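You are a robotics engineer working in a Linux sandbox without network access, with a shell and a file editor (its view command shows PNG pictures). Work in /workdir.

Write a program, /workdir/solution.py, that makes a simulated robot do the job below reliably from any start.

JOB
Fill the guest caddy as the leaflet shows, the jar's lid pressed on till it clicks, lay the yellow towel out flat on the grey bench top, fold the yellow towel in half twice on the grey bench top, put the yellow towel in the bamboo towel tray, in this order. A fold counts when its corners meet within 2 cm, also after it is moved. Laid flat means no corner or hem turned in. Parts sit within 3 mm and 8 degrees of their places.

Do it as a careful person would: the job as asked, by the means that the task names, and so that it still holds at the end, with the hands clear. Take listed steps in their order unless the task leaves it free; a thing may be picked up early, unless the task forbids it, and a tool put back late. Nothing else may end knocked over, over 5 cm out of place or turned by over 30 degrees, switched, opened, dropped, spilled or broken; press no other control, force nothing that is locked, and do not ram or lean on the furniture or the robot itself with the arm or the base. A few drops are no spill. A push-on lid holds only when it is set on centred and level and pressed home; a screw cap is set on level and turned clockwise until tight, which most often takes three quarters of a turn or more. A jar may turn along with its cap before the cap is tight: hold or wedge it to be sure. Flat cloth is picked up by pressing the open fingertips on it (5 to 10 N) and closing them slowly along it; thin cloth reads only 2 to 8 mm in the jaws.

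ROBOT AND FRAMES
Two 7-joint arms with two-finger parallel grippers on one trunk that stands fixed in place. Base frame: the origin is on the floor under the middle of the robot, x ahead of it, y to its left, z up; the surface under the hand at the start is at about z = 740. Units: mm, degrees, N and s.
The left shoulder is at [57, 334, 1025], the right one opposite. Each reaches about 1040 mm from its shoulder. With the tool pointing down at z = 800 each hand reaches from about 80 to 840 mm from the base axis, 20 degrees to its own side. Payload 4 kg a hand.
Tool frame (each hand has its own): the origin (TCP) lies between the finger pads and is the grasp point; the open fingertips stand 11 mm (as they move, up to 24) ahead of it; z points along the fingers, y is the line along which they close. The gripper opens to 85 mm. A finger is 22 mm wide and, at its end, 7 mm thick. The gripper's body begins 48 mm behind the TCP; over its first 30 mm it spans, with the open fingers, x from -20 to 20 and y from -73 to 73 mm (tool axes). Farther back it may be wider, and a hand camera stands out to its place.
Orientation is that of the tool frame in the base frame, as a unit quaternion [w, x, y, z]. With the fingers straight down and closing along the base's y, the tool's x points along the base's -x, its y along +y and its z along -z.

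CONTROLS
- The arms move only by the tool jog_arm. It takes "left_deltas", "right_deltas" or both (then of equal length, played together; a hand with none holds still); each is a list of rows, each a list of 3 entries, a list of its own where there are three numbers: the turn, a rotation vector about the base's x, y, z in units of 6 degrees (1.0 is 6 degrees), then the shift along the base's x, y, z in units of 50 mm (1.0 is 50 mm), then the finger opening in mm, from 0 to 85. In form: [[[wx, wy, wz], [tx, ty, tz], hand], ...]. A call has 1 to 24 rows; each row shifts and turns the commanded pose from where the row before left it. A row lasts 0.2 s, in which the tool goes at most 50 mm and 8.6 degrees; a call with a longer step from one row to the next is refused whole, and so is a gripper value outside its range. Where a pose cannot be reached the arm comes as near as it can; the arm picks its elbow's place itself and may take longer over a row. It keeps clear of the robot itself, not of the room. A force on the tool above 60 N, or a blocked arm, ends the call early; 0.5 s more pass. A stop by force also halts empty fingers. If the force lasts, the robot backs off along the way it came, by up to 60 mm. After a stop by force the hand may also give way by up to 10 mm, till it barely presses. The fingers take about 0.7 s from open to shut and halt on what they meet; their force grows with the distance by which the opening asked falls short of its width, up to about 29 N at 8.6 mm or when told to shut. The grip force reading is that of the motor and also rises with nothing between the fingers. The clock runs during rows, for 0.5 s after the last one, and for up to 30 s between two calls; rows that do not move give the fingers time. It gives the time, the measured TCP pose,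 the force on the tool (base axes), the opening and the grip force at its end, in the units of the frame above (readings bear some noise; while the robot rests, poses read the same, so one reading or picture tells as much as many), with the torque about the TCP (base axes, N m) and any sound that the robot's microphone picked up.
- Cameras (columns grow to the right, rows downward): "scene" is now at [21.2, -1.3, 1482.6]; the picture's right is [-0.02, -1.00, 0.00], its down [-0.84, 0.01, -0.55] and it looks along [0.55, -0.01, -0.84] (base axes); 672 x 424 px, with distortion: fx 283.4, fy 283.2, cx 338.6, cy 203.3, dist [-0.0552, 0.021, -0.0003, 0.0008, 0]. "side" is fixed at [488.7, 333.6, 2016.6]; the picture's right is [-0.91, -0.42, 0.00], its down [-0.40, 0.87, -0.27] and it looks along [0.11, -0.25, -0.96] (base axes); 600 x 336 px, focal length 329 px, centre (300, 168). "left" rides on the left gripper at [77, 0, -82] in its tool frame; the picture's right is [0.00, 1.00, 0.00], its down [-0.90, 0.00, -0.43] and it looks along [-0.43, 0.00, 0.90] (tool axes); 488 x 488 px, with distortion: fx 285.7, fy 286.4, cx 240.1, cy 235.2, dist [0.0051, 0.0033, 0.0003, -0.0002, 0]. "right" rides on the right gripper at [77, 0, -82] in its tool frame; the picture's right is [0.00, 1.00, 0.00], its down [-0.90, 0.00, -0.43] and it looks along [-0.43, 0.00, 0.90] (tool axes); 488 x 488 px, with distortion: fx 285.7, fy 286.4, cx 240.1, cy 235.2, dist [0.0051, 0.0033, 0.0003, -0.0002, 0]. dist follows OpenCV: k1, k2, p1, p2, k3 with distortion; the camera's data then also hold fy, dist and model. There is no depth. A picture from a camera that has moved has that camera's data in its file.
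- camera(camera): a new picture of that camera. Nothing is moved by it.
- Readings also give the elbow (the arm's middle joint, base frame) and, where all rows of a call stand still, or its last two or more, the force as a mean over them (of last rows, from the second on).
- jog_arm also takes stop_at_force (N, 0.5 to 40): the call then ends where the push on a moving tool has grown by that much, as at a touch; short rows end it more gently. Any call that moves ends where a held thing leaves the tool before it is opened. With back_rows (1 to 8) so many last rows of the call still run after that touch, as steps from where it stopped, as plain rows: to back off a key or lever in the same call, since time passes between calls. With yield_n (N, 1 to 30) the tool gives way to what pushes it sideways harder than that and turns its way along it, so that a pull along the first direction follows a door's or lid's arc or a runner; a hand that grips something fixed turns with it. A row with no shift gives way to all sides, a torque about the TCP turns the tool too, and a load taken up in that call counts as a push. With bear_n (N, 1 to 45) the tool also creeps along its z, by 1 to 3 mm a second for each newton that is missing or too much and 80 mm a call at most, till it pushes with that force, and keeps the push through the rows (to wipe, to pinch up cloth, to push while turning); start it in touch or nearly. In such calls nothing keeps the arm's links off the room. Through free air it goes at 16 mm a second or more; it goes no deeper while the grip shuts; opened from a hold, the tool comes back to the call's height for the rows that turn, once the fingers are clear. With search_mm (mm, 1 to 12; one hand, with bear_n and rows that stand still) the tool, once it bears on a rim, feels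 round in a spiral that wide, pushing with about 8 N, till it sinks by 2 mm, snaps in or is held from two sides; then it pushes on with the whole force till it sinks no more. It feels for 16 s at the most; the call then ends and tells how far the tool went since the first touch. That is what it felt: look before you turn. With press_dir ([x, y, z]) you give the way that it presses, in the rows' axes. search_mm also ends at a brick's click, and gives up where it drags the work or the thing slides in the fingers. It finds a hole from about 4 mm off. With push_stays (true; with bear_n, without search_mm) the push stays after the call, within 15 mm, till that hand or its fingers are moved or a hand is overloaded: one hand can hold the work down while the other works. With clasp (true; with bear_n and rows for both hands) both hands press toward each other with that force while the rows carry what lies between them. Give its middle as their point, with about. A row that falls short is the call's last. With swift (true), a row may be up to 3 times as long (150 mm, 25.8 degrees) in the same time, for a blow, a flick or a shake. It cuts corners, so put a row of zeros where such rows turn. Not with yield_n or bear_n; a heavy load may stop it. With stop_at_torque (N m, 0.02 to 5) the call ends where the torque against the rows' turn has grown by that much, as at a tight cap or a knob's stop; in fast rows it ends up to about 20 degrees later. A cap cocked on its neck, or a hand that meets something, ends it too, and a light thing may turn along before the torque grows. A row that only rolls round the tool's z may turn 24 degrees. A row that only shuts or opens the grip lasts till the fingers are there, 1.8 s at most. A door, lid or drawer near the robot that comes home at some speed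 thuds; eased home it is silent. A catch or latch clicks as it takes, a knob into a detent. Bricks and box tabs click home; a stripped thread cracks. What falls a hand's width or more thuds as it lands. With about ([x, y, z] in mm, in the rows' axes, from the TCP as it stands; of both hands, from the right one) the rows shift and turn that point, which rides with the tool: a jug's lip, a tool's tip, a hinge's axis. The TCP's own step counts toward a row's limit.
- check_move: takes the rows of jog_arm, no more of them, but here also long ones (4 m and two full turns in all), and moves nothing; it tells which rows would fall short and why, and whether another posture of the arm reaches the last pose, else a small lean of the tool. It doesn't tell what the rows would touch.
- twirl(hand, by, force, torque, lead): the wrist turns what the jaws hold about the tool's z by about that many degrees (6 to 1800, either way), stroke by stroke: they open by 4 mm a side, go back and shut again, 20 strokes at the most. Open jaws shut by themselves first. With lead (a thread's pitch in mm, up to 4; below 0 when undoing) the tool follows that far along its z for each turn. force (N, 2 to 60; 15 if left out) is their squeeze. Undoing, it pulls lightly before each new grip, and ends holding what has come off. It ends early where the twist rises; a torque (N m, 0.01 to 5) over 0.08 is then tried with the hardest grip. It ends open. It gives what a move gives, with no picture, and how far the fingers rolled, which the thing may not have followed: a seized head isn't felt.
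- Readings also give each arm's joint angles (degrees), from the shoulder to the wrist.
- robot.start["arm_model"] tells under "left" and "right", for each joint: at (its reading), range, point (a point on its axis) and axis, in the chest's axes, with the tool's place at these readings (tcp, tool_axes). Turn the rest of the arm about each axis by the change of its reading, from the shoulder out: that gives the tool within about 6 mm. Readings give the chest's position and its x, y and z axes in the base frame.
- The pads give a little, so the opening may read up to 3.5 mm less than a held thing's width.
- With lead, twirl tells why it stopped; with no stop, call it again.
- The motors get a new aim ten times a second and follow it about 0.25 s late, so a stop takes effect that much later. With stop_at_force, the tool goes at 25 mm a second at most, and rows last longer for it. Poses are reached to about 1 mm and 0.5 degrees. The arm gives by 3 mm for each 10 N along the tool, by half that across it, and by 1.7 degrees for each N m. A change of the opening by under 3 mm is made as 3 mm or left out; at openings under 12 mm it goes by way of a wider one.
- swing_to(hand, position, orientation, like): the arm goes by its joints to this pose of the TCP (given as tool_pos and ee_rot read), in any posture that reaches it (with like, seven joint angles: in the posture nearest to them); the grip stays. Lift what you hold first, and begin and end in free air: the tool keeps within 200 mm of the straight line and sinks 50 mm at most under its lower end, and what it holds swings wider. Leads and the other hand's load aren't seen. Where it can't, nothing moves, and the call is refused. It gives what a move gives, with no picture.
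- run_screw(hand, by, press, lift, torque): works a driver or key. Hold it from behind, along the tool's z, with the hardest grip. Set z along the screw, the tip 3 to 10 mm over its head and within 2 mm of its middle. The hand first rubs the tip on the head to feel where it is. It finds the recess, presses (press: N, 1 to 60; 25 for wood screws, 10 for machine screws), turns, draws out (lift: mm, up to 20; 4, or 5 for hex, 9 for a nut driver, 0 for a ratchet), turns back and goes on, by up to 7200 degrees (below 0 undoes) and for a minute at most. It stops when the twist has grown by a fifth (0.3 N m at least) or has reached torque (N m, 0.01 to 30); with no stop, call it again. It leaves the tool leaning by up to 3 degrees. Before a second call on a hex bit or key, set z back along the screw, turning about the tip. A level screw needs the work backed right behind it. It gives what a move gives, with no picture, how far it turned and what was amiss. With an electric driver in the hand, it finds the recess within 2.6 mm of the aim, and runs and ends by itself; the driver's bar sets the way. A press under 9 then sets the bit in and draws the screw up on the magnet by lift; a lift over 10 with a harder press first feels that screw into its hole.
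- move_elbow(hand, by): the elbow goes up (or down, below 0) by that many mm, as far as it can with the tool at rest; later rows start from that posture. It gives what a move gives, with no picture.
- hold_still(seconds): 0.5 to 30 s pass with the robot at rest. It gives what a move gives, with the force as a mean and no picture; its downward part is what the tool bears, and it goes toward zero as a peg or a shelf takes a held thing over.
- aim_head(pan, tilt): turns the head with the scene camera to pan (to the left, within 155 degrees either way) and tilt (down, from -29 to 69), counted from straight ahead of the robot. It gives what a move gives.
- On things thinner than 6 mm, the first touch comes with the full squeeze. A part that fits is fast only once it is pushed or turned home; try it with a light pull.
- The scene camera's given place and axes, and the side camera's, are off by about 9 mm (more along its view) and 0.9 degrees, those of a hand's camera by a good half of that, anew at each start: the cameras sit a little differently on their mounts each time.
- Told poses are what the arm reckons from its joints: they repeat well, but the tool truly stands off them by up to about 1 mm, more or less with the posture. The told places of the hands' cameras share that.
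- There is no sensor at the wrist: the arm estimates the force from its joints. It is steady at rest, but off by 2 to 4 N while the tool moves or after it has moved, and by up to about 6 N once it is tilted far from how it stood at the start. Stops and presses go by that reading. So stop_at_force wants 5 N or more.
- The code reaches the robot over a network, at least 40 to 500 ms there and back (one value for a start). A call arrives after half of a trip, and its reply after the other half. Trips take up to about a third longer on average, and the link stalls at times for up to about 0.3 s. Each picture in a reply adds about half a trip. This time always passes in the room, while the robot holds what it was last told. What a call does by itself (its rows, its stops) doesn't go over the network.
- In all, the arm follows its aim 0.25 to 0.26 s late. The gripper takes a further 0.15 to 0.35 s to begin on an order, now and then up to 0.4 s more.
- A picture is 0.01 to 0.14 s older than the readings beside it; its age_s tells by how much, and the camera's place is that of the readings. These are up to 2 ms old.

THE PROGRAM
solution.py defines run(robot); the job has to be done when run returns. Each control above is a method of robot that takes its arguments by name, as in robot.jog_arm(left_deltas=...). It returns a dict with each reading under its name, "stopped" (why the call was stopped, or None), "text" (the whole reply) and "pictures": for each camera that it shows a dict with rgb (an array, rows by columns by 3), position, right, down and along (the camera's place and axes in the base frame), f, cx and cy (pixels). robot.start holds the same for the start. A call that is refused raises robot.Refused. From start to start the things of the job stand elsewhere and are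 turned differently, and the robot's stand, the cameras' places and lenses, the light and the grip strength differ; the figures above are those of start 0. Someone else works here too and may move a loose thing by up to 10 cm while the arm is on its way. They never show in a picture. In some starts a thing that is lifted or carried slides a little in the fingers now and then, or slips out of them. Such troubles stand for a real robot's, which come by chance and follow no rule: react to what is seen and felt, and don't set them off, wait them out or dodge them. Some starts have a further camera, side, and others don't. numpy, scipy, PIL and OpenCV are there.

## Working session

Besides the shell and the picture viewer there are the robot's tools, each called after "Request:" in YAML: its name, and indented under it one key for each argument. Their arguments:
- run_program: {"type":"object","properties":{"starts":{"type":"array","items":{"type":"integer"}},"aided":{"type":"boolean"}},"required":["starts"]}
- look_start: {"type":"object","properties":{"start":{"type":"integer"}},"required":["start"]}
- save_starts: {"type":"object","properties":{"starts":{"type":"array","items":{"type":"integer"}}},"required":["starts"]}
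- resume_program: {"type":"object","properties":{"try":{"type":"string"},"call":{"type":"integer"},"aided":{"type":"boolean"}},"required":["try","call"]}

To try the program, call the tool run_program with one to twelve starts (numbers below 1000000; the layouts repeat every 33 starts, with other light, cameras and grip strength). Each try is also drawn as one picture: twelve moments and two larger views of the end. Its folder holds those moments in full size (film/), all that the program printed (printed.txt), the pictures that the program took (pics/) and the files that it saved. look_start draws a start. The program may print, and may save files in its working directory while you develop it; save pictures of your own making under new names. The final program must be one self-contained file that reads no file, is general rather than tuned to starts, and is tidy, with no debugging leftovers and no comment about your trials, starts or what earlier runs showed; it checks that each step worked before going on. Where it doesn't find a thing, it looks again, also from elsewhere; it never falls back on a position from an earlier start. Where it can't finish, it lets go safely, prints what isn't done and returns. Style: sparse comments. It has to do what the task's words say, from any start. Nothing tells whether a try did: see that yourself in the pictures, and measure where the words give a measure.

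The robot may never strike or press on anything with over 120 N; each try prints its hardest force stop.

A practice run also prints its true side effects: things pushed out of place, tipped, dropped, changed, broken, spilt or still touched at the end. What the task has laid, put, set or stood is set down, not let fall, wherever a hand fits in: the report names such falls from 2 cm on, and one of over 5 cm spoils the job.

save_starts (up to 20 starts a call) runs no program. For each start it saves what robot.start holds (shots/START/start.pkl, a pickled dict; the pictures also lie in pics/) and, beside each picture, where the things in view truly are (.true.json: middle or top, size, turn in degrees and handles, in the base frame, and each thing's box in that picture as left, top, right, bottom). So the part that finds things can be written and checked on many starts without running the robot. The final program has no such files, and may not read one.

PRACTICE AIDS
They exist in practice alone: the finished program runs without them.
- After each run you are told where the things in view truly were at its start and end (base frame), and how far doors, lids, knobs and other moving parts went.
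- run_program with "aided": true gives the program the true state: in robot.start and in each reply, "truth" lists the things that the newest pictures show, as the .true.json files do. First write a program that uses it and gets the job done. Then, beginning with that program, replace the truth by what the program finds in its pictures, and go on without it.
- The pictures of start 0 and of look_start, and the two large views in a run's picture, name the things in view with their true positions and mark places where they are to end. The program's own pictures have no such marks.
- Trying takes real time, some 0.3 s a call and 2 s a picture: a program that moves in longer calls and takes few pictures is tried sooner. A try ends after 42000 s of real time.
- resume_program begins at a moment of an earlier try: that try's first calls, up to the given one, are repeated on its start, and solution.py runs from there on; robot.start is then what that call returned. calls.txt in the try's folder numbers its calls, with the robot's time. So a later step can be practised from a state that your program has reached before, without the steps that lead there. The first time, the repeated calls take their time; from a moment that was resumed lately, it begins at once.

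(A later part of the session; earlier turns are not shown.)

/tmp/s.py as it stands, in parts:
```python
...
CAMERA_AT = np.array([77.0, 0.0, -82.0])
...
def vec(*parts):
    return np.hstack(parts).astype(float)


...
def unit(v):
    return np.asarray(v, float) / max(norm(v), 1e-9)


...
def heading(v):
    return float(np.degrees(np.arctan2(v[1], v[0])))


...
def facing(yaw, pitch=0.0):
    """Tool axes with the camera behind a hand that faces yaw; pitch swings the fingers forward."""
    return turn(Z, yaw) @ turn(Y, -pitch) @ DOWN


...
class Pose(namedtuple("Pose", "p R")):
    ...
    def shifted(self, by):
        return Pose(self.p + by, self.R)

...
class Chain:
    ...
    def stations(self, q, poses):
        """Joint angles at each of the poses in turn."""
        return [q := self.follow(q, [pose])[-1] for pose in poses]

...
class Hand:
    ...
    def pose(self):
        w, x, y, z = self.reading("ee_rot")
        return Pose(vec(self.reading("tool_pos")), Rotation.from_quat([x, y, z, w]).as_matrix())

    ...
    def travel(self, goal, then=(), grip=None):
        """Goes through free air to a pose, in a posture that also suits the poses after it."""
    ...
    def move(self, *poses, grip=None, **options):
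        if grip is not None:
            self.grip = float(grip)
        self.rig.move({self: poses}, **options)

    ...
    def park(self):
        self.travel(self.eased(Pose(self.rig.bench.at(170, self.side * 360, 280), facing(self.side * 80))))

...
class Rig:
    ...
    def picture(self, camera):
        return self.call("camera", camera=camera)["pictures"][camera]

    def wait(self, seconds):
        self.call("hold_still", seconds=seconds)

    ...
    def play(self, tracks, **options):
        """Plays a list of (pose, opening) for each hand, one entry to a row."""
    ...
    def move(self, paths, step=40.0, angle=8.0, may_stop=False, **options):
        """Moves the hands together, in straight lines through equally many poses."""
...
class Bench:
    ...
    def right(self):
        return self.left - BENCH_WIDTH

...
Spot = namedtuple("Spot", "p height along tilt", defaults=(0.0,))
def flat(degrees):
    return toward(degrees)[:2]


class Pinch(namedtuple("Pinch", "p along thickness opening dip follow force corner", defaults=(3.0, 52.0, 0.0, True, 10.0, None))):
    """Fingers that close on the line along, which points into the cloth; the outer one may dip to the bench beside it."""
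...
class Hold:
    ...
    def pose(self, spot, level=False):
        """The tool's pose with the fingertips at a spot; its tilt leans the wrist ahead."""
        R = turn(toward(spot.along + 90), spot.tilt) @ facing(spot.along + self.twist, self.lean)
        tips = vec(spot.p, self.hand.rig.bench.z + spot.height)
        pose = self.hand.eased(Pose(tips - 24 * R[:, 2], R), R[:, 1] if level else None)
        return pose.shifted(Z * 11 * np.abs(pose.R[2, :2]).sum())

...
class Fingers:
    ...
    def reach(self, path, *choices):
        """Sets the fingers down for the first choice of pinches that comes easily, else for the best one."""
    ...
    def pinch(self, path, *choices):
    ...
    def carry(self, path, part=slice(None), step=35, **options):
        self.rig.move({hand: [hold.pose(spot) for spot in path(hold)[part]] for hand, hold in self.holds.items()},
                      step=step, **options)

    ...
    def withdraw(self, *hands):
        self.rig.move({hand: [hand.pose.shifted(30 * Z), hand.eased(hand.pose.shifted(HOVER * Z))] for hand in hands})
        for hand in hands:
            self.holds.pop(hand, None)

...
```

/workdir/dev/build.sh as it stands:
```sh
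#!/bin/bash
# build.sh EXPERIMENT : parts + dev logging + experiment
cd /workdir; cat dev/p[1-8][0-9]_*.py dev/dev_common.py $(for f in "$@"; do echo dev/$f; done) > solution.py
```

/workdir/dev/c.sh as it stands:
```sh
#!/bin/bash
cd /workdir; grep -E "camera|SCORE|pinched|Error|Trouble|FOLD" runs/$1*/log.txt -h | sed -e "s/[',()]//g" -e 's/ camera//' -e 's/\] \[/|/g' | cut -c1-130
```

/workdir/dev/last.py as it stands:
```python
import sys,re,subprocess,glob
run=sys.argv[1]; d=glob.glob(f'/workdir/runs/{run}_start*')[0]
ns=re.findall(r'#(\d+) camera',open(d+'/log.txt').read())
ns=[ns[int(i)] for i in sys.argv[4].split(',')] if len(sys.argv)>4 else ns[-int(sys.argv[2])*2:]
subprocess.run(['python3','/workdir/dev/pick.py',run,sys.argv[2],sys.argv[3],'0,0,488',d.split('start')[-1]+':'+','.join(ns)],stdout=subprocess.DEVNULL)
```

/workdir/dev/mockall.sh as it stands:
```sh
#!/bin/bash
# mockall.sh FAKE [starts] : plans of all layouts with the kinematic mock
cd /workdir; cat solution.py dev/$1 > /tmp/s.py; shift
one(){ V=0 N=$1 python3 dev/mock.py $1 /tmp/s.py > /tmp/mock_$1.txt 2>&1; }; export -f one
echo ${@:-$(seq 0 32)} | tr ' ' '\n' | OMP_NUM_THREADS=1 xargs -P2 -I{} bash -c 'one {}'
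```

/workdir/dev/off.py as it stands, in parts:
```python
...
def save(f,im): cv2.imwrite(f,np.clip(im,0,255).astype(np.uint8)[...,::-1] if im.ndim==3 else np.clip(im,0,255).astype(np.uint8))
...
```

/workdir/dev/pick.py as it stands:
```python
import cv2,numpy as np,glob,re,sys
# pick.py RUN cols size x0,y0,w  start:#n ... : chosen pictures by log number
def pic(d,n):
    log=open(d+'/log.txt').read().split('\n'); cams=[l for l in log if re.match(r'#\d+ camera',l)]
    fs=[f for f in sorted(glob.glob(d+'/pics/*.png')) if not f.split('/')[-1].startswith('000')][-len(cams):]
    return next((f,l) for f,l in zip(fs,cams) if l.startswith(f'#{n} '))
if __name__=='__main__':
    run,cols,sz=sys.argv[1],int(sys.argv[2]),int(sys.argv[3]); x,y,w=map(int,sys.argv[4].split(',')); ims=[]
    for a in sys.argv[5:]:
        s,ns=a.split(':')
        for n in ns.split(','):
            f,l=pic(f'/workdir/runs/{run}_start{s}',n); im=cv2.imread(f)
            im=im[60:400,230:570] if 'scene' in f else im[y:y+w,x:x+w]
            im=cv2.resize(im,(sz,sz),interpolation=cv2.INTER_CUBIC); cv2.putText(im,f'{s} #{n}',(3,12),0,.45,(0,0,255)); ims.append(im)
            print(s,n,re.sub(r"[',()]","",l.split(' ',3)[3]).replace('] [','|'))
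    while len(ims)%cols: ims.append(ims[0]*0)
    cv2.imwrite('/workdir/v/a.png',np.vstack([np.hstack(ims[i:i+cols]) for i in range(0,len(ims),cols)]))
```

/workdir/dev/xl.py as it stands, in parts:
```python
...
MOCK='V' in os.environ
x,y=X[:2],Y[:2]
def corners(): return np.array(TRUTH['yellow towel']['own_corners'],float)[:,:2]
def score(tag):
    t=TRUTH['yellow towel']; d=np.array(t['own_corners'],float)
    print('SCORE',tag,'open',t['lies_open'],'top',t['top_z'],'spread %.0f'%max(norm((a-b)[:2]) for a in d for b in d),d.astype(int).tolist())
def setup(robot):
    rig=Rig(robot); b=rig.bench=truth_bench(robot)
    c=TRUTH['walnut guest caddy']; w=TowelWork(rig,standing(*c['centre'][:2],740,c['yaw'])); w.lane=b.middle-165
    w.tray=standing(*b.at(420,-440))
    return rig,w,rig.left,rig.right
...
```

```bash
cd /workdir/dev; cat >> xl.py <<'EOF'
def profile(w,p,hand=None):
    hand=hand or w.left
    R=facing(0,15); pose=Pose(vec(p,750)+[-130,0,115]-R@CAMERA_AT,R)
    hand.travel(pose,grip=85); w.rig.picture(hand.name)
def fold2b(w,l,r,depth,part=5/9,tilt=0,low=24,start=-295,insets=(17,165)):
    rig=w.rig; L,R=rig.hands; u=unit(l-r); along=heading(u); v=flat(along-90)
    apex=l+part*(r-l); base=apex+u*(start-apex[1])
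    pinches=[Pinch(apex+i*v,along,6,64,follow=False) for i in insets]
    def at(st): return lambda hold:[Spot(hold.pinch.p-apex+base+a*u,h,along,t) for a,h,t in st]
    path=lambda hold:[Spot(hold.pinch.p,80,along),Spot(hold.pinch.p,170,along)]+at([(0,180,0),(0,155,tilt),(18,125,tilt),(100,45,tilt),(135,low,tilt),(200,low,tilt)])(hold)
    w.pinch(path,dict(zip((L,R),pinches)),dict(zip((R,L),pinches))); rig.picture('right')
    w.carry(path,slice(3),step=25); rig.wait(1); rig.picture('right')
    w.carry(path,slice(3,7),step=18); rig.picture('right')
    w.carry(path,slice(7,8),step=15); rig.picture('right')
    U=vec(u,0)
    rig.play({h:[(h.pose.shifted(-U*(g/2-5)+Z*k),g) for g,k in ((18,0),(26,0),(34,2),(44,6),(56,10),(56,10),(56,10))] for h in (L,R)}); rig.picture('right')
    w.withdraw(L,R); rig.picture('right'); score('fold2')
    R.park(); profile(w,base+130*u-17*v)
EOF
cat > x18.py <<'EOF'
@guarded
def run(robot):
    rig,w,L,R=setup(robot)
    L.park()
    fold2b(w,vec(333,-25),vec(330,-321),198)
EOF
./build.sh xl.py x18.py; ./mockall.sh none.py 11; grep -E "LIMIT|ARMS|plan|Error|Trouble" /tmp/mock_11.txt
```

```text
  > plan 4.8 [('right', -90, -16, 64, array([ 496.3, -191.1])), ('left', -90, 0, 64, array([ 348.3, -189.6]))]
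```

Request:
resume_program:
  try: "037_start11"
  call: 77
  aided: true

```text
start 11: the program ran to its end; ended at 228 s after 23 calls; force stops 0; side effects: none; picture: runs/038_start11/film.png
truly, at the start (base frame, mm): walnut guest caddy middle [614.0, 190.0, 753.0], turned -112.0 degrees; green shampoo bottle middle [730.0, 430.0, 786.0], turned -86.0 degrees; yellow conditioner bottle middle [723.0, 519.0, 786.0], turned -86.0 degrees; blue shower gel bottle middle [733.0, 385.0, 786.0], turned -86.0 degrees; pink body milk bottle middle [727.0, 475.0, 786.0], turned -86.0 degrees; cotton pad jar middle [655.0, 494.0, 769.0], turned -86.0 degrees; white tumbler middle [662.0, 399.0, 785.0], turned -86.0 degrees; guest soap dish middle [523.0, 472.0, 754.0], turned -86.0 degrees; lavender soap bar middle [588.0, 484.0, 758.0], turned -86.0 degrees; wooden jar lid middle [592.0, 394.0, 754.0], turned -86.0 degrees; yellow towel middle [622.0, -98.0, 762.0], its own corners [[636.0, 6.0, 743.0], [538.0, -87.0, 754.0], [489.0, -192.0, 744.0], [680.0, -18.0, 766.0]], 25% lying open; grey bench top top [600.0, -10.0, 740.0], turned -90.0 degrees; bamboo towel tray top [630.0, -450.0, 746.0], turned -90.0 degrees; cream toiletries tray middle [624.0, 442.0, 746.0], turned -86.0 degrees
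truly, at the end (base frame, mm): walnut guest caddy middle [614.0, 190.0, 753.0], turned -112.0 degrees; green shampoo bottle middle [730.0, 430.0, 786.0], turned -86.0 degrees; yellow conditioner bottle middle [723.0, 519.0, 786.0], turned -86.0 degrees; blue shower gel bottle middle [733.0, 385.0, 786.0], turned -86.0 degrees; pink body milk bottle middle [727.0, 475.0, 786.0], turned -86.0 degrees; cotton pad jar middle [655.0, 494.0, 769.0], turned -86.0 degrees; white tumbler middle [662.0, 399.0, 785.0], turned -86.0 degrees; guest soap dish middle [523.0, 472.0, 754.0], turned -86.0 degrees; lavender soap bar middle [588.0, 484.0, 758.0], turned -86.0 degrees; wooden jar lid middle [592.0, 394.0, 754.0], turned -86.0 degrees; yellow towel middle [424.0, -150.0, 753.0], its own corners [[343.0, -242.0, 743.0], [330.0, -212.0, 760.0], [325.0, -216.0, 766.0], [351.0, -173.0, 743.0]], 27% lying open; grey bench top top [600.0, -10.0, 740.0], turned -90.0 degrees; bamboo towel tray top [630.0, -450.0, 746.0], turned -90.0 degrees; bamboo towel tray middle [630.0, -450.0, 754.0], turned -90.0 degrees
```

```bash
cd /workdir; dev/c.sh 038_start11 | cut -c1-160; python3 dev/last.py 038 4 380
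```

```text
  > pinched [9.1 8.9]
#9 right [[335 -49 743|338 -299 745|333 -300 751|331 -62 760]] 0.43 772.0
#12 right [[338 -299 765|330 -312 805|324 -317 811|341 -251 796]] 0.09 940.0
#14 right [[339 -298 743|326 -266 759|320 -270 765|349 -228 742]] 0.26 790.0
#16 right [[340 -234 743|327 -202 759|322 -205 765|350 -164 742]] 0.25 790.0
#18 right [[343 -242 743|330 -212 760|325 -216 766|351 -173 743]] 0.27 791.0
#20 right [[343 -242 743|330 -212 760|325 -216 766|351 -173 743]] 0.27 775.0
SCORE fold2 open 0.27 top 775.0 spread 69 [[343 -242 743|330 -212 760|325 -216 766|351 -173 743]]
#23 left [[343 -242 743|330 -212 760|325 -216 766|351 -173 743]] 0.27 775.0
```

View /workdir/v/a.png

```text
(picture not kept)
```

```bash
cd /workdir; ls runs/038_start11/pics; python3 -c "
from PIL import Image
import glob
f=sorted(glob.glob('runs/038_start11/pics/*left.png'))[-1]
im=Image.open(f).rotate(180).crop((80,140,400,260)).resize((1280,480),Image.BICUBIC); im.save('v/a.png')"
```

```text
103_right.json
103_right.png
115_right.json
115_right.png
119_right.json
119_right.png
121_right.json
121_right.png
123_right.json
123_right.png
125_right.json
125_right.png
128_right.json
128_right.png
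131_left.json
131_left.png
```

View /workdir/v/a.png

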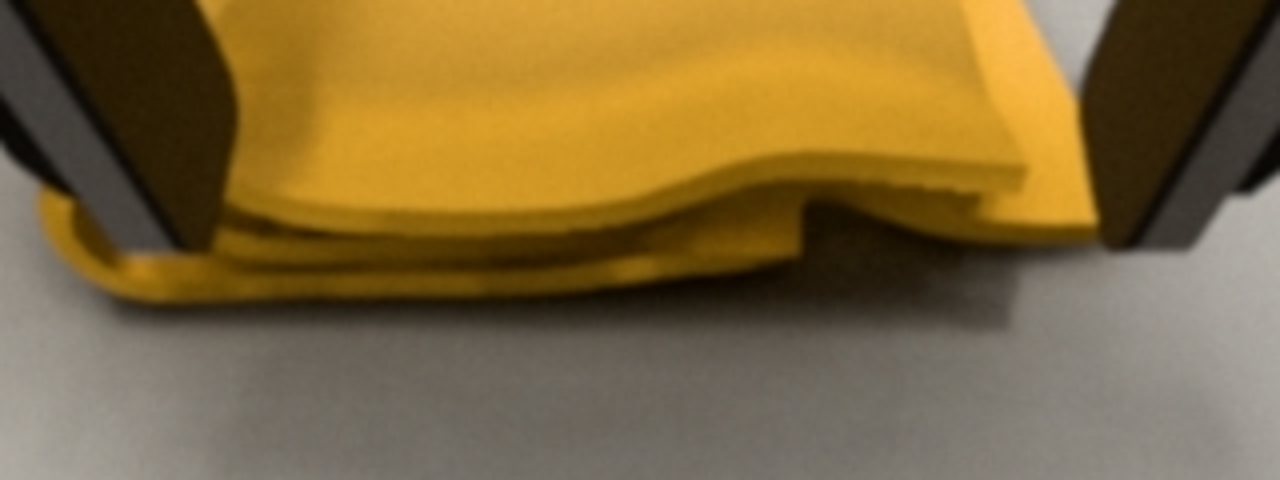

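```bash
cd /workdir; dev/c.sh 036_start11 | cut -c1-160; dev/c.sh 028_start11 | cut -c1-160 | head -14; grep -E "^#(28|29|31|33|35|37) " runs/037_start11/log.txt | cut -c1-250
```

```text
#7 right [[260 -520 756|259 -521 751|261 -515 743|262 -503 760]] 0.27 776.0
SCORE slid open 0.27 top 776.0 spread 18 [[260 -520 756|259 -521 751|261 -515 743|262 -503 760]]
  > pinched [8.9]
#13 right [[427 -522 757|427 -523 751|428 -517 743|422 -504 760]] 0.17 885.0
#15 right [[471 -527 767|472 -527 760|473 -521 746|467 -509 768]] 0.2 888.0
#17 right [[515 -529 763|516 -530 757|512 -524 749|508 -508 770]] 0.2 854.0
#19 right [[544 -529 763|546 -530 757|541 -523 749|539 -508 765]] 0.24 806.0
#22 right [[550 -528 763|551 -528 757|547 -522 749|544 -507 765]] 0.26 786.0
#24 right [[550 -528 763|551 -528 757|547 -522 749|544 -507 765]] 0.26 786.0
SCORE tray open 0.26 top 786.0 spread 22 [[550 -528 763|551 -528 757|547 -522 749|544 -507 765]]
#8 right [[364 -36 753|362 -330 752|294 -322 743|298 -28 754]] 0.51 776.0
#11 left [[364 -35 757|356 -330 762|294 -323 743|298 -28 754]] 0.51 774.0
#12 right [[364 -35 757|356 -330 762|294 -323 743|298 -28 754]] 0.51 774.0
#15 left [[291 -39 748|292 -328 751|294 -322 743|297 -27 750]] 0.51 759.0
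#16 right [[291 -39 748|292 -328 751|294 -322 743|297 -27 750]] 0.51 759.0
FOLD1 [ -6. -12.|-2. -6.]
#25 right [[297 -253 808|293 -316 751|295 -310 743|312 -250 801]] 0.26 819.0
#28 right [[294 -315 757|293 -316 751|295 -310 743|295 -297 760]] 0.26 777.0
#29 left [[294 -315 757|293 -316 751|295 -310 743|295 -297 760]] 0.26 777.0
#33 right [[294 -315 757|293 -316 751|295 -310 743|295 -297 760]] 0.26 777.0
FOLD2 [[-1.0 -5.0|-2.0 -6.0|0.0 0.0|0.0 13.0]]
#38 right [[333 -282 753|334 -280 749|327 -279 746|327 -273 772]] 0.24 783.0
#41 scene [[460 -197 1000|460 -196 996|454 -196 992|452 -185 1018]] 0.14 1028.0
#45 right [[574 -485 795|574 -484 790|567 -485 786|566 -473 812]] 0.24 823.0
#28 jog_a t=200.1 w=640  l [ 509.4 -183.8  871. ] j[ 37  65  -9  34 -13  84 -34] F[-2.5 -0.5 -0.1] o8.9 r [ 344.7 -205.2  861.6] j[-17  28  -3 134 -56  46  64] F[ 4.3  1.8 -1.6] o7.9  
#29 jog_a t=201.8 w=677  l [ 509.9 -251.7  806.1] j[ 40  72 -11  31 -15  74 -32] F[-2.3 -0.9  0.6] o8.9 r [ 345.1 -276.1  791. ] j[-33  48   0 128 -55  52  86] F[ 5.6  0.  -0.6] o7.9  
#31 jog_a t=204.6 w=729  l [ 510.5 -250.7  806.5] j[ 40  72 -11  31 -15  74 -32] F[-4.  -0.9  1.4] o8.9 r [ 345.3 -256.9  793. ] j[ 34  28  26 135 -34  22  21] F[ 1.6 -1.2  0.6] o7.7  
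#33 jog_a t=207.2 w=757  l [ 511.1 -226.6  806.8] j[ 37  68 -12  40 -15  70 -29] F[-0.1 -2.2 -0.1] o55.9 r [ 344.6 -234.2  792.6] j[ 39  29  27 134 -34  23  16] F[-0.1 -3.1 -1.4] o56.4  
#35 jog_a t=209.0 w=770  l [ 510.9 -234.5  851.7] j[ 38  67 -11  35 -15  76 -32] F[-0.6 -1.8  0.9] o55.9 r [ 345.1 -241.8  837.5] j[ 45  22  36 132 -24  32   8] F[ 0.8 -1.4 -1.1] o56.4  
#37 jog_a t=210.8 w=775  l [ 509.4 -232.   981.2] j[ 37  57 -12  34 -16  80 -34] F[-0.5 -1.2 -1.2] o55.9 r [ 344.7 -242.2  967.8] j[ 59   4  46 119  -4  58 -13] F[ 0.6 -2.5  0. ] o56.4  
```

```bash
cd /workdir/dev; cat >> xl.py <<'EOF'
def brush(w,r,u,insets,stations):
    rig=w.rig; L,R=rig.hands; along=heading(u); v=flat(along+90)
    def at(st): return lambda hold:[Spot(r+insets[hold.hand]*v-a*u,h,along) for a,h in st]
    w.reach(at(stations),{h:Pinch(r+i*v-stations[0][0]*u,along,stations[0][1]+6,0) for h,i in insets.items()})
    w.carry(at(stations),slice(3),step=9); rig.picture('right')
    w.carry(at(stations),slice(3,5),step=9); rig.picture('right')
    w.carry(at(stations),slice(5,None),step=9); rig.picture('right')
    w.withdraw(*insets)
EOF
cat > x19.py <<'EOF'
@guarded
def run(robot):
    rig,w,L,R=setup(robot)
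    L.park()
    r=vec(332,-316)
    brush(w,r,-y,{R:15,L:170},[(106,29),(84,27),(64,42),(46,48),(24,38),(4,28),(-4,70)])
    rig.picture('right'); score('brushed')
    R.park(); profile(w,vec(330,-250))
EOF
./build.sh xl.py x19.py; ./mockall.sh none.py 11; grep -E "LIMIT|ARMS|plan|Error|Trouble" /tmp/mock_11.txt
```

```text
  > plan 4.5 [('right', 90, 0, 0, array([ 347., -210.])), ('left', -90, 0, 0, array([ 502., -210.]))]
   !!!!! ARMS 20
    raise Trouble(f"the {self.name} hand has no safe way to {goal.p.round()}")
Trouble: the left hand has no safe way to [ 296. -250.  806.]
    raise Trouble(f"the {self.name} hand has no safe way to {goal.p.round()}")
Trouble: the left hand has no safe way to [ 296. -250.  806.]
```

Request:
resume_program:
  try: "037_start11"
  call: 96
  aided: true

```text
start 11: the program ran to its end; ended at 248 s after 14 calls; force stops 0; side effects: none; picture: runs/039_start11/film.png
truly, at the start (base frame, mm): walnut guest caddy middle [614.0, 190.0, 753.0], turned -112.0 degrees; green shampoo bottle middle [730.0, 430.0, 786.0], turned -86.0 degrees; yellow conditioner bottle middle [723.0, 519.0, 786.0], turned -86.0 degrees; blue shower gel bottle middle [733.0, 385.0, 786.0], turned -86.0 degrees; pink body milk bottle middle [727.0, 475.0, 786.0], turned -86.0 degrees; cotton pad jar middle [655.0, 494.0, 769.0], turned -86.0 degrees; white tumbler middle [662.0, 399.0, 785.0], turned -86.0 degrees; guest soap dish middle [523.0, 472.0, 754.0], turned -86.0 degrees; lavender soap bar middle [588.0, 484.0, 758.0], turned -86.0 degrees; wooden jar lid middle [592.0, 394.0, 754.0], turned -86.0 degrees; yellow towel middle [622.0, -98.0, 762.0], its own corners [[636.0, 6.0, 743.0], [538.0, -87.0, 754.0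], [489.0, -192.0, 744.0], [680.0, -18.0, 766.0]], 25% lying open; grey bench top top [600.0, -10.0, 740.0], turned -90.0 degrees; bamboo towel tray top [630.0, -450.0, 746.0], turned -90.0 degrees; cream toiletries tray middle [624.0, 442.0, 746.0], turned -86.0 degrees
truly, at the end (base frame, mm): walnut guest caddy middle [614.0, 190.0, 753.0], turned -112.0 degrees; green shampoo bottle middle [730.0, 430.0, 786.0], turned -86.0 degrees; yellow conditioner bottle middle [723.0, 519.0, 786.0], turned -86.0 degrees; blue shower gel bottle middle [733.0, 385.0, 786.0], turned -86.0 degrees; pink body milk bottle middle [727.0, 475.0, 786.0], turned -86.0 degrees; cotton pad jar middle [655.0, 494.0, 769.0], turned -86.0 degrees; white tumbler middle [662.0, 399.0, 785.0], turned -86.0 degrees; guest soap dish middle [523.0, 472.0, 754.0], turned -86.0 degrees; lavender soap bar middle [588.0, 484.0, 758.0], turned -86.0 degrees; wooden jar lid middle [592.0, 394.0, 754.0], turned -86.0 degrees; yellow towel middle [422.0, -257.0, 752.0], its own corners [[323.0, -312.0, 762.0], [333.0, -317.0, 743.0], [328.0, -317.0, 749.0], [324.0, -330.0, 743.0]], 28% lying open; grey bench top top [600.0, -10.0, 740.0], turned -90.0 degrees; bamboo towel tray top [630.0, -450.0, 746.0], turned -90.0 degrees; bamboo towel tray middle [630.0, -450.0, 754.0], turned -90.0 degrees
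^^^^^
  File "solution.py", line 334, in travel
    raise Trouble(f"the {self.name} hand has no safe way to {goal.p.round()}")
<run_path>.Trouble: the left hand has no safe way to [ 296. -250.  806.]
```

```bash
cd /workdir; dev/c.sh 039_start11 | cut -c1-160; python3 dev/last.py 039 5 320; cat > dev/prof.py <<'EOF'
import sys,glob
from PIL import Image
fs=sorted(glob.glob(f'/workdir/runs/{sys.argv[1]}_start*/pics/*left.png'))[-int(sys.argv[2]) if len(sys.argv)>2 else -1:]
a=Image.open('/workdir/v/a.png'); out=Image.new('RGB',(max(a.width,1280),a.height+400*len(fs))); out.paste(a,(0,0))
for i,f in enumerate(fs): out.paste(Image.open(f).rotate(180).crop((80,160,400,260)).resize((1280,400),Image.BICUBIC),(0,a.height+400*i))
out.save('/workdir/v/a.png')
EOF
python3 dev/prof.py 039
```

```text
#7 right [[334 -261 784|333 -316 743|328 -317 749|324 -330 743]] 0.28 793.0
#9 right [[323 -312 762|333 -317 743|328 -317 749|324 -330 743]] 0.28 772.0
#11 right [[323 -312 762|333 -317 743|328 -317 749|324 -330 743]] 0.28 772.0
#13 right [[323 -312 762|333 -317 743|328 -317 749|324 -330 743]] 0.28 772.0
SCORE brushed open 0.28 top 772.0 spread 18 [[323 -312 762|333 -317 743|328 -317 749|324 -330 743]]
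    raise Troublef"the {self.name} hand has no safe way to {goal.p.round}"
<run_path>.Trouble: the left hand has no safe way to [ 296. -250.  806.]
```

View /workdir/v/a.png

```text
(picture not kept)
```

```bash
cd /workdir/dev; cat >> xl.py <<'EOF'
def fold2c(w,l,r,depth,top=(80,178),far=24):
    rig=w.rig; L,R=rig.hands; u=unit(r-l); along=heading(u); v=flat(along+90); U=vec(u,0)
    insets={R:15,L:depth-far}
    P={h:Pinch(l+26*u+i*v,along,6,68,5) for h,i in insets.items()}
    goal=[r-10*u]; more={R:0,L:8}
    def at(st,side=0): return lambda hold:[Spot(goal[0]+(insets[hold.hand]+side)*v-a*u,h+more[hold.hand],along) for a,h in st]
    up=at([(218,35),(150,115),top,(140,112),(115,88)])
    down=lambda hold:at([(78,45),(66,22)],5)(hold)
    path=lambda hold:up(hold)+down(hold)+at([(-30,30)])(hold)
    w.pinch(path,P); rig.picture('right'); w.carry(up,slice(3),step=20); rig.wait(0.5); rig.picture('right')
    w.carry(up,slice(3,5),step=20); rig.picture('right')
    if not MOCK: d=corners(); goal[0]=(d[1]+d[2])/2
    w.carry(down,step=15); rig.picture('right')
    rig.play({h:[(h.pose.shifted(-U*(g/2-4)),g) for g in (20,32,44,56,62,62)] for h in P}); rig.picture('right')
    more[L]=0
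    # the rear finger is 31 behind the tips; tips are 5 shorter when open
    b=at([(a-34,h-5) for a,h in ((112,28),(84,27),(64,42),(46,48),(24,38),(4,30),(-4,70))],5)
    w.carry(b,slice(3),step=9); rig.picture('right'); w.carry(b,slice(3,None),step=9); rig.picture('right')
    w.withdraw(L,R); rig.picture('right'); score('fold2')
EOF
cat > x20.py <<'EOF'
@guarded
def run(robot):
    rig,w,L,R=setup(robot)
    L.park()
    fold2c(w,vec(333,-25),vec(330,-321),198,far=45)
EOF
./build.sh xl.py x20.py; ./mockall.sh none.py 11; grep -E "LIMIT|ARMS|plan|Error|Trouble" /tmp/mock_11.txt
```

```text
  > plan 5.1 [('right', 90, 0, 68, array([347.7, -51.2])), ('left', -90, 16, 68, array([485.7, -52.5]))]
```

Request:
resume_program:
  try: "037_start11"
  call: 77
  aided: true

```text
start 11: the program ran to its end; ended at 226 s after 24 calls; force stops 0; side effects: none; picture: runs/040_start11/film.png
truly, at the start (base frame, mm): walnut guest caddy middle [614.0, 190.0, 753.0], turned -112.0 degrees; green shampoo bottle middle [730.0, 430.0, 786.0], turned -86.0 degrees; yellow conditioner bottle middle [723.0, 519.0, 786.0], turned -86.0 degrees; blue shower gel bottle middle [733.0, 385.0, 786.0], turned -86.0 degrees; pink body milk bottle middle [727.0, 475.0, 786.0], turned -86.0 degrees; cotton pad jar middle [655.0, 494.0, 769.0], turned -86.0 degrees; white tumbler middle [662.0, 399.0, 785.0], turned -86.0 degrees; guest soap dish middle [523.0, 472.0, 754.0], turned -86.0 degrees; lavender soap bar middle [588.0, 484.0, 758.0], turned -86.0 degrees; wooden jar lid middle [592.0, 394.0, 754.0], turned -86.0 degrees; yellow towel middle [622.0, -98.0, 762.0], its own corners [[636.0, 6.0, 743.0], [538.0, -87.0, 754.0], [489.0, -192.0, 744.0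], [680.0, -18.0, 766.0]], 25% lying open; grey bench top top [600.0, -10.0, 740.0], turned -90.0 degrees; bamboo towel tray top [630.0, -450.0, 746.0], turned -90.0 degrees; cream toiletries tray middle [624.0, 442.0, 746.0], turned -86.0 degrees
truly, at the end (base frame, mm): walnut guest caddy middle [614.0, 190.0, 753.0], turned -112.0 degrees; green shampoo bottle middle [730.0, 430.0, 786.0], turned -86.0 degrees; yellow conditioner bottle middle [723.0, 519.0, 786.0], turned -86.0 degrees; blue shower gel bottle middle [733.0, 385.0, 786.0], turned -86.0 degrees; pink body milk bottle middle [727.0, 475.0, 786.0], turned -86.0 degrees; cotton pad jar middle [655.0, 494.0, 769.0], turned -86.0 degrees; white tumbler middle [662.0, 399.0, 785.0], turned -86.0 degrees; guest soap dish middle [523.0, 472.0, 754.0], turned -86.0 degrees; lavender soap bar middle [588.0, 484.0, 758.0], turned -86.0 degrees; wooden jar lid middle [592.0, 394.0, 754.0], turned -86.0 degrees; yellow towel middle [427.0, -250.0, 752.0], its own corners [[336.0, -289.0, 770.0], [330.0, -311.0, 743.0], [324.0, -311.0, 749.0], [327.0, -319.0, 756.0]], 27% lying open; grey bench top top [600.0, -10.0, 740.0], turned -90.0 degrees; bamboo towel tray top [630.0, -450.0, 746.0], turned -90.0 degrees; bamboo towel tray middle [630.0, -450.0, 754.0], turned -90.0 degrees
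```

```bash
cd /workdir; dev/c.sh 040_start11 | cut -c1-160; python3 dev/last.py 040 4 380
```

```text
  > pinched [7.7 16.8]
#9 right [[339 -76 745|328 -313 745|322 -314 752|335 -75 766]] 0.44 782.0
#12 right [[335 -233 913|330 -311 745|324 -311 751|332 -233 934]] 0.18 949.0
#14 right [[338 -194 829|330 -311 745|324 -311 752|335 -195 850]] 0.27 866.0
#16 right [[339 -242 764|330 -311 745|325 -312 752|335 -242 785]] 0.25 802.0
#18 right [[349 -208 766|330 -311 745|324 -311 751|339 -209 787]] 0.27 798.0
#20 right [[336 -289 770|330 -311 743|324 -311 749|327 -319 756]] 0.27 773.0
#22 right [[336 -289 770|330 -311 743|324 -311 749|327 -319 756]] 0.27 770.0
#24 right [[336 -289 770|330 -311 743|324 -311 749|327 -319 756]] 0.27 770.0
SCORE fold2 open 0.27 top 770.0 spread 31 [[336 -289 770|330 -311 743|324 -311 749|327 -319 756]]
```

View /workdir/v/a.png

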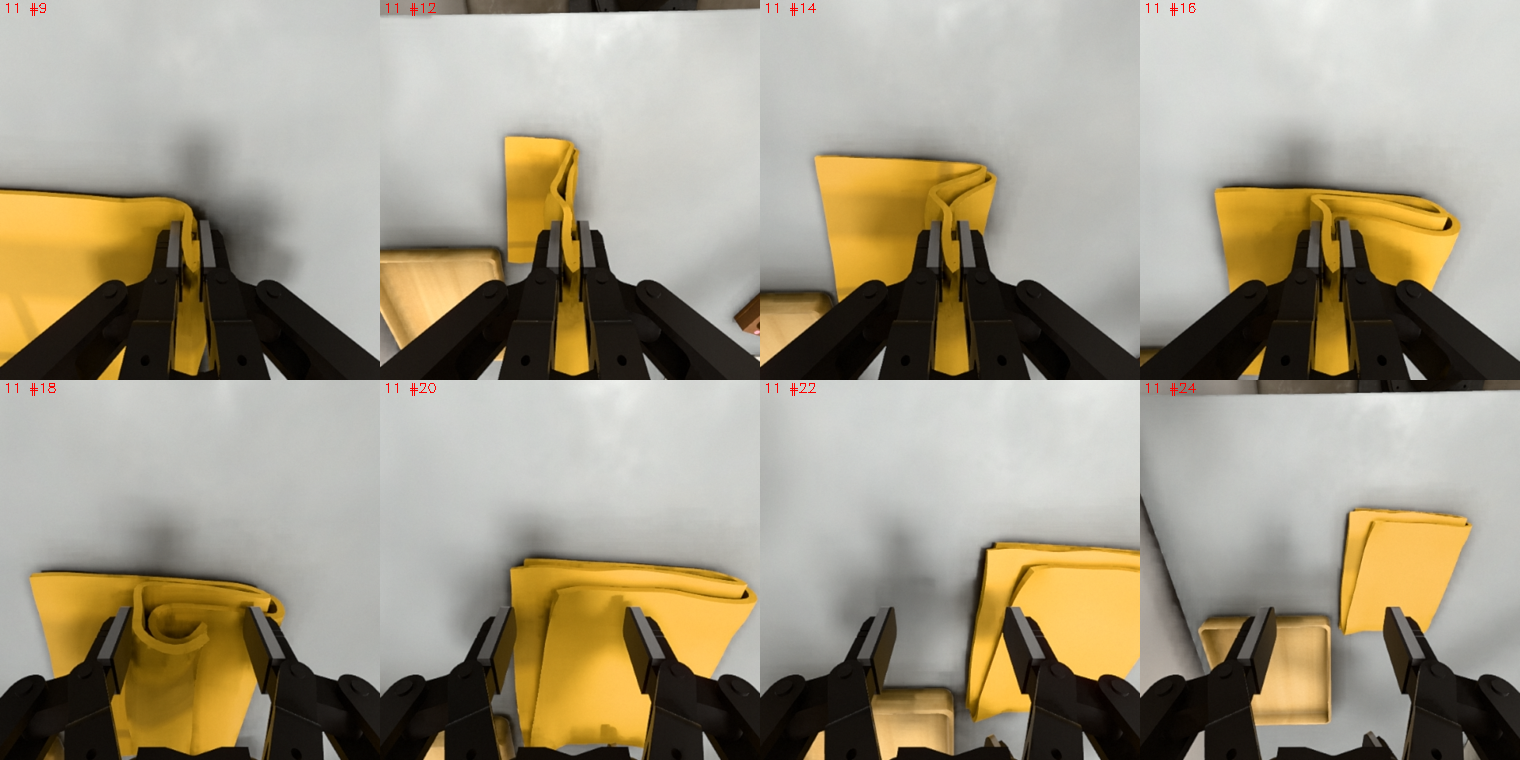

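```bash
cd /workdir/dev; tail -2 ../runs/040_start11/calls.txt; cat > x21.py <<'EOF'
@guarded
def run(robot):
    rig,w,L,R=setup(robot)
    L.park()
    def pose(x_,y_,h,yaw=0): return Pose(vec(x_,y_,740+h+24),facing(yaw))
    # closed fingers, camera toward the robot
    R.travel(pose(350,-115,80),[pose(350,-115,3),pose(350,-200,3)],grip=0); R.move(pose(350,-115,3),step=20); rig.picture('right')
    for y_ in (-150,-160,-170,-180):
        R.move(pose(350,y_,3),step=6); rig.picture('right')
    R.move(pose(350,-140,3),step=8); rig.picture('right'); score('pushed')
    # the left hand as a stop at the crease, the right one pushes the edge
    R.move(pose(350,-140,90)); d=corners(); e=d[:,1].min(); e1=d[1,1]
    R.travel(pose(345,e-30,90),[pose(345,e-30,2)])
    L.travel(pose(352,e1+165,90,180),[pose(352,e1+165,3,180)],grip=0)
    rig.move({R:[pose(345,e-30,2)],L:[pose(352,e1+165,3,180)]},step=20); rig.picture('right')
    L.move(pose(352,e1+147,3,180),step=6); rig.picture('right')
    for k in (-10,-2,6):
        R.move(pose(345,e1+k-8,2),step=5); rig.picture('right')
    rig.move({R:[pose(345,e-30,2)],L:[pose(352,e1+175,3,180)]},step=6); rig.picture('right'); score('squeezed')
EOF
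./build.sh xl.py x21.py; sed -i 's/^def corners(): return/def corners(): return np.array([[336,-300],[330,-321],[324,-321],[327,-329.]]) if MOCK else/' xl.py; ./build.sh xl.py x21.py; ./mockall.sh none.py 11; grep -E "LIMIT|ARMS|plan|Error|Trouble" /tmp/mock_11.txt
```

```text
100 225.9 s jog_arm
101 226.1 s camera
   !!!!! ARMS 17
```

Request:
resume_program:
  try: "040_start11"
  call: 101
  aided: true

```text
start 11: the program ran to its end; ended at 262 s after 29 calls; force stops 0; side effects: none; picture: runs/041_start11/film.png
truly, at the start (base frame, mm): walnut guest caddy middle [614.0, 190.0, 753.0], turned -112.0 degrees; green shampoo bottle middle [730.0, 430.0, 786.0], turned -86.0 degrees; yellow conditioner bottle middle [723.0, 519.0, 786.0], turned -86.0 degrees; blue shower gel bottle middle [733.0, 385.0, 786.0], turned -86.0 degrees; pink body milk bottle middle [727.0, 475.0, 786.0], turned -86.0 degrees; cotton pad jar middle [655.0, 494.0, 769.0], turned -86.0 degrees; white tumbler middle [662.0, 399.0, 785.0], turned -86.0 degrees; guest soap dish middle [523.0, 472.0, 754.0], turned -86.0 degrees; lavender soap bar middle [588.0, 484.0, 758.0], turned -86.0 degrees; wooden jar lid middle [592.0, 394.0, 754.0], turned -86.0 degrees; yellow towel middle [622.0, -98.0, 762.0], its own corners [[636.0, 6.0, 743.0], [538.0, -87.0, 754.0], [489.0, -192.0, 744.0], [680.0, -18.0, 766.0]], 25% lying open; grey bench top top [600.0, -10.0, 740.0], turned -90.0 degrees; bamboo towel tray top [630.0, -450.0, 746.0], turned -90.0 degrees; cream toiletries tray middle [624.0, 442.0, 746.0], turned -86.0 degrees
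truly, at the end (base frame, mm): walnut guest caddy middle [614.0, 190.0, 753.0], turned -112.0 degrees; green shampoo bottle middle [730.0, 430.0, 786.0], turned -86.0 degrees; yellow conditioner bottle middle [723.0, 519.0, 786.0], turned -86.0 degrees; blue shower gel bottle middle [733.0, 385.0, 786.0], turned -86.0 degrees; pink body milk bottle middle [727.0, 475.0, 786.0], turned -86.0 degrees; cotton pad jar middle [655.0, 494.0, 769.0], turned -86.0 degrees; white tumbler middle [662.0, 399.0, 785.0], turned -86.0 degrees; guest soap dish middle [523.0, 472.0, 754.0], turned -86.0 degrees; lavender soap bar middle [588.0, 484.0, 758.0], turned -86.0 degrees; wooden jar lid middle [592.0, 394.0, 754.0], turned -86.0 degrees; yellow towel middle [428.0, -256.0, 752.0], its own corners [[341.0, -301.0, 774.0], [337.0, -324.0, 743.0], [331.0, -325.0, 748.0], [334.0, -329.0, 754.0]], 27% lying open; grey bench top top [600.0, -10.0, 740.0], turned -90.0 degrees; bamboo towel tray top [630.0, -450.0, 746.0], turned -90.0 degrees; bamboo towel tray middle [630.0, -450.0, 754.0], turned -90.0 degrees
```

```bash
cd /workdir; dev/c.sh 041_start11 | cut -c1-160; python3 - <<'EOF'
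from PIL import Image
import glob
fs=sorted(glob.glob('runs/041_start11/pics/*right.png'))[-12:]
out=Image.new('RGB',(1464,4*200))
for i,f in enumerate(fs): out.paste(Image.open(f).crop((0,150,488,350)),(i%3*488,i//3*200))
out.save('v/a.png')
EOF
```

```text
#4 right [[336 -289 770|330 -311 743|324 -311 749|327 -319 756]] 0.27 770.0
#6 right [[336 -289 770|330 -311 743|324 -311 749|327 -319 756]] 0.27 771.0
#8 right [[337 -289 770|330 -311 743|324 -312 749|327 -319 756]] 0.27 779.0
#10 right [[338 -293 771|332 -315 743|326 -315 749|329 -323 756]] 0.27 782.0
#12 right [[341 -302 770|336 -324 743|331 -325 749|334 -333 756]] 0.27 783.0
#14 right [[341 -302 770|336 -324 743|331 -325 749|334 -333 756]] 0.27 771.0
SCORE pushed open 0.27 top 771.0 spread 32 [[341 -302 770|336 -324 743|331 -325 749|334 -333 756]]
#19 right [[341 -302 770|336 -324 743|331 -325 749|334 -333 756]] 0.27 771.0
#21 right [[341 -302 771|336 -324 743|331 -325 749|334 -333 756]] 0.27 780.0
#23 right [[341 -302 771|336 -324 743|330 -325 748|334 -329 756]] 0.27 780.0
#25 right [[345 -298 780|335 -320 743|330 -320 749|334 -319 755]] 0.26 780.0
#27 right [[347 -294 787|335 -310 743|330 -310 748|334 -311 756]] 0.26 787.0
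#29 right [[341 -301 774|337 -324 743|331 -325 748|334 -329 754]] 0.27 774.0
SCORE squeezed open 0.27 top 774.0 spread 29 [[341 -301 774|337 -324 743|331 -325 748|334 -329 754]]
```

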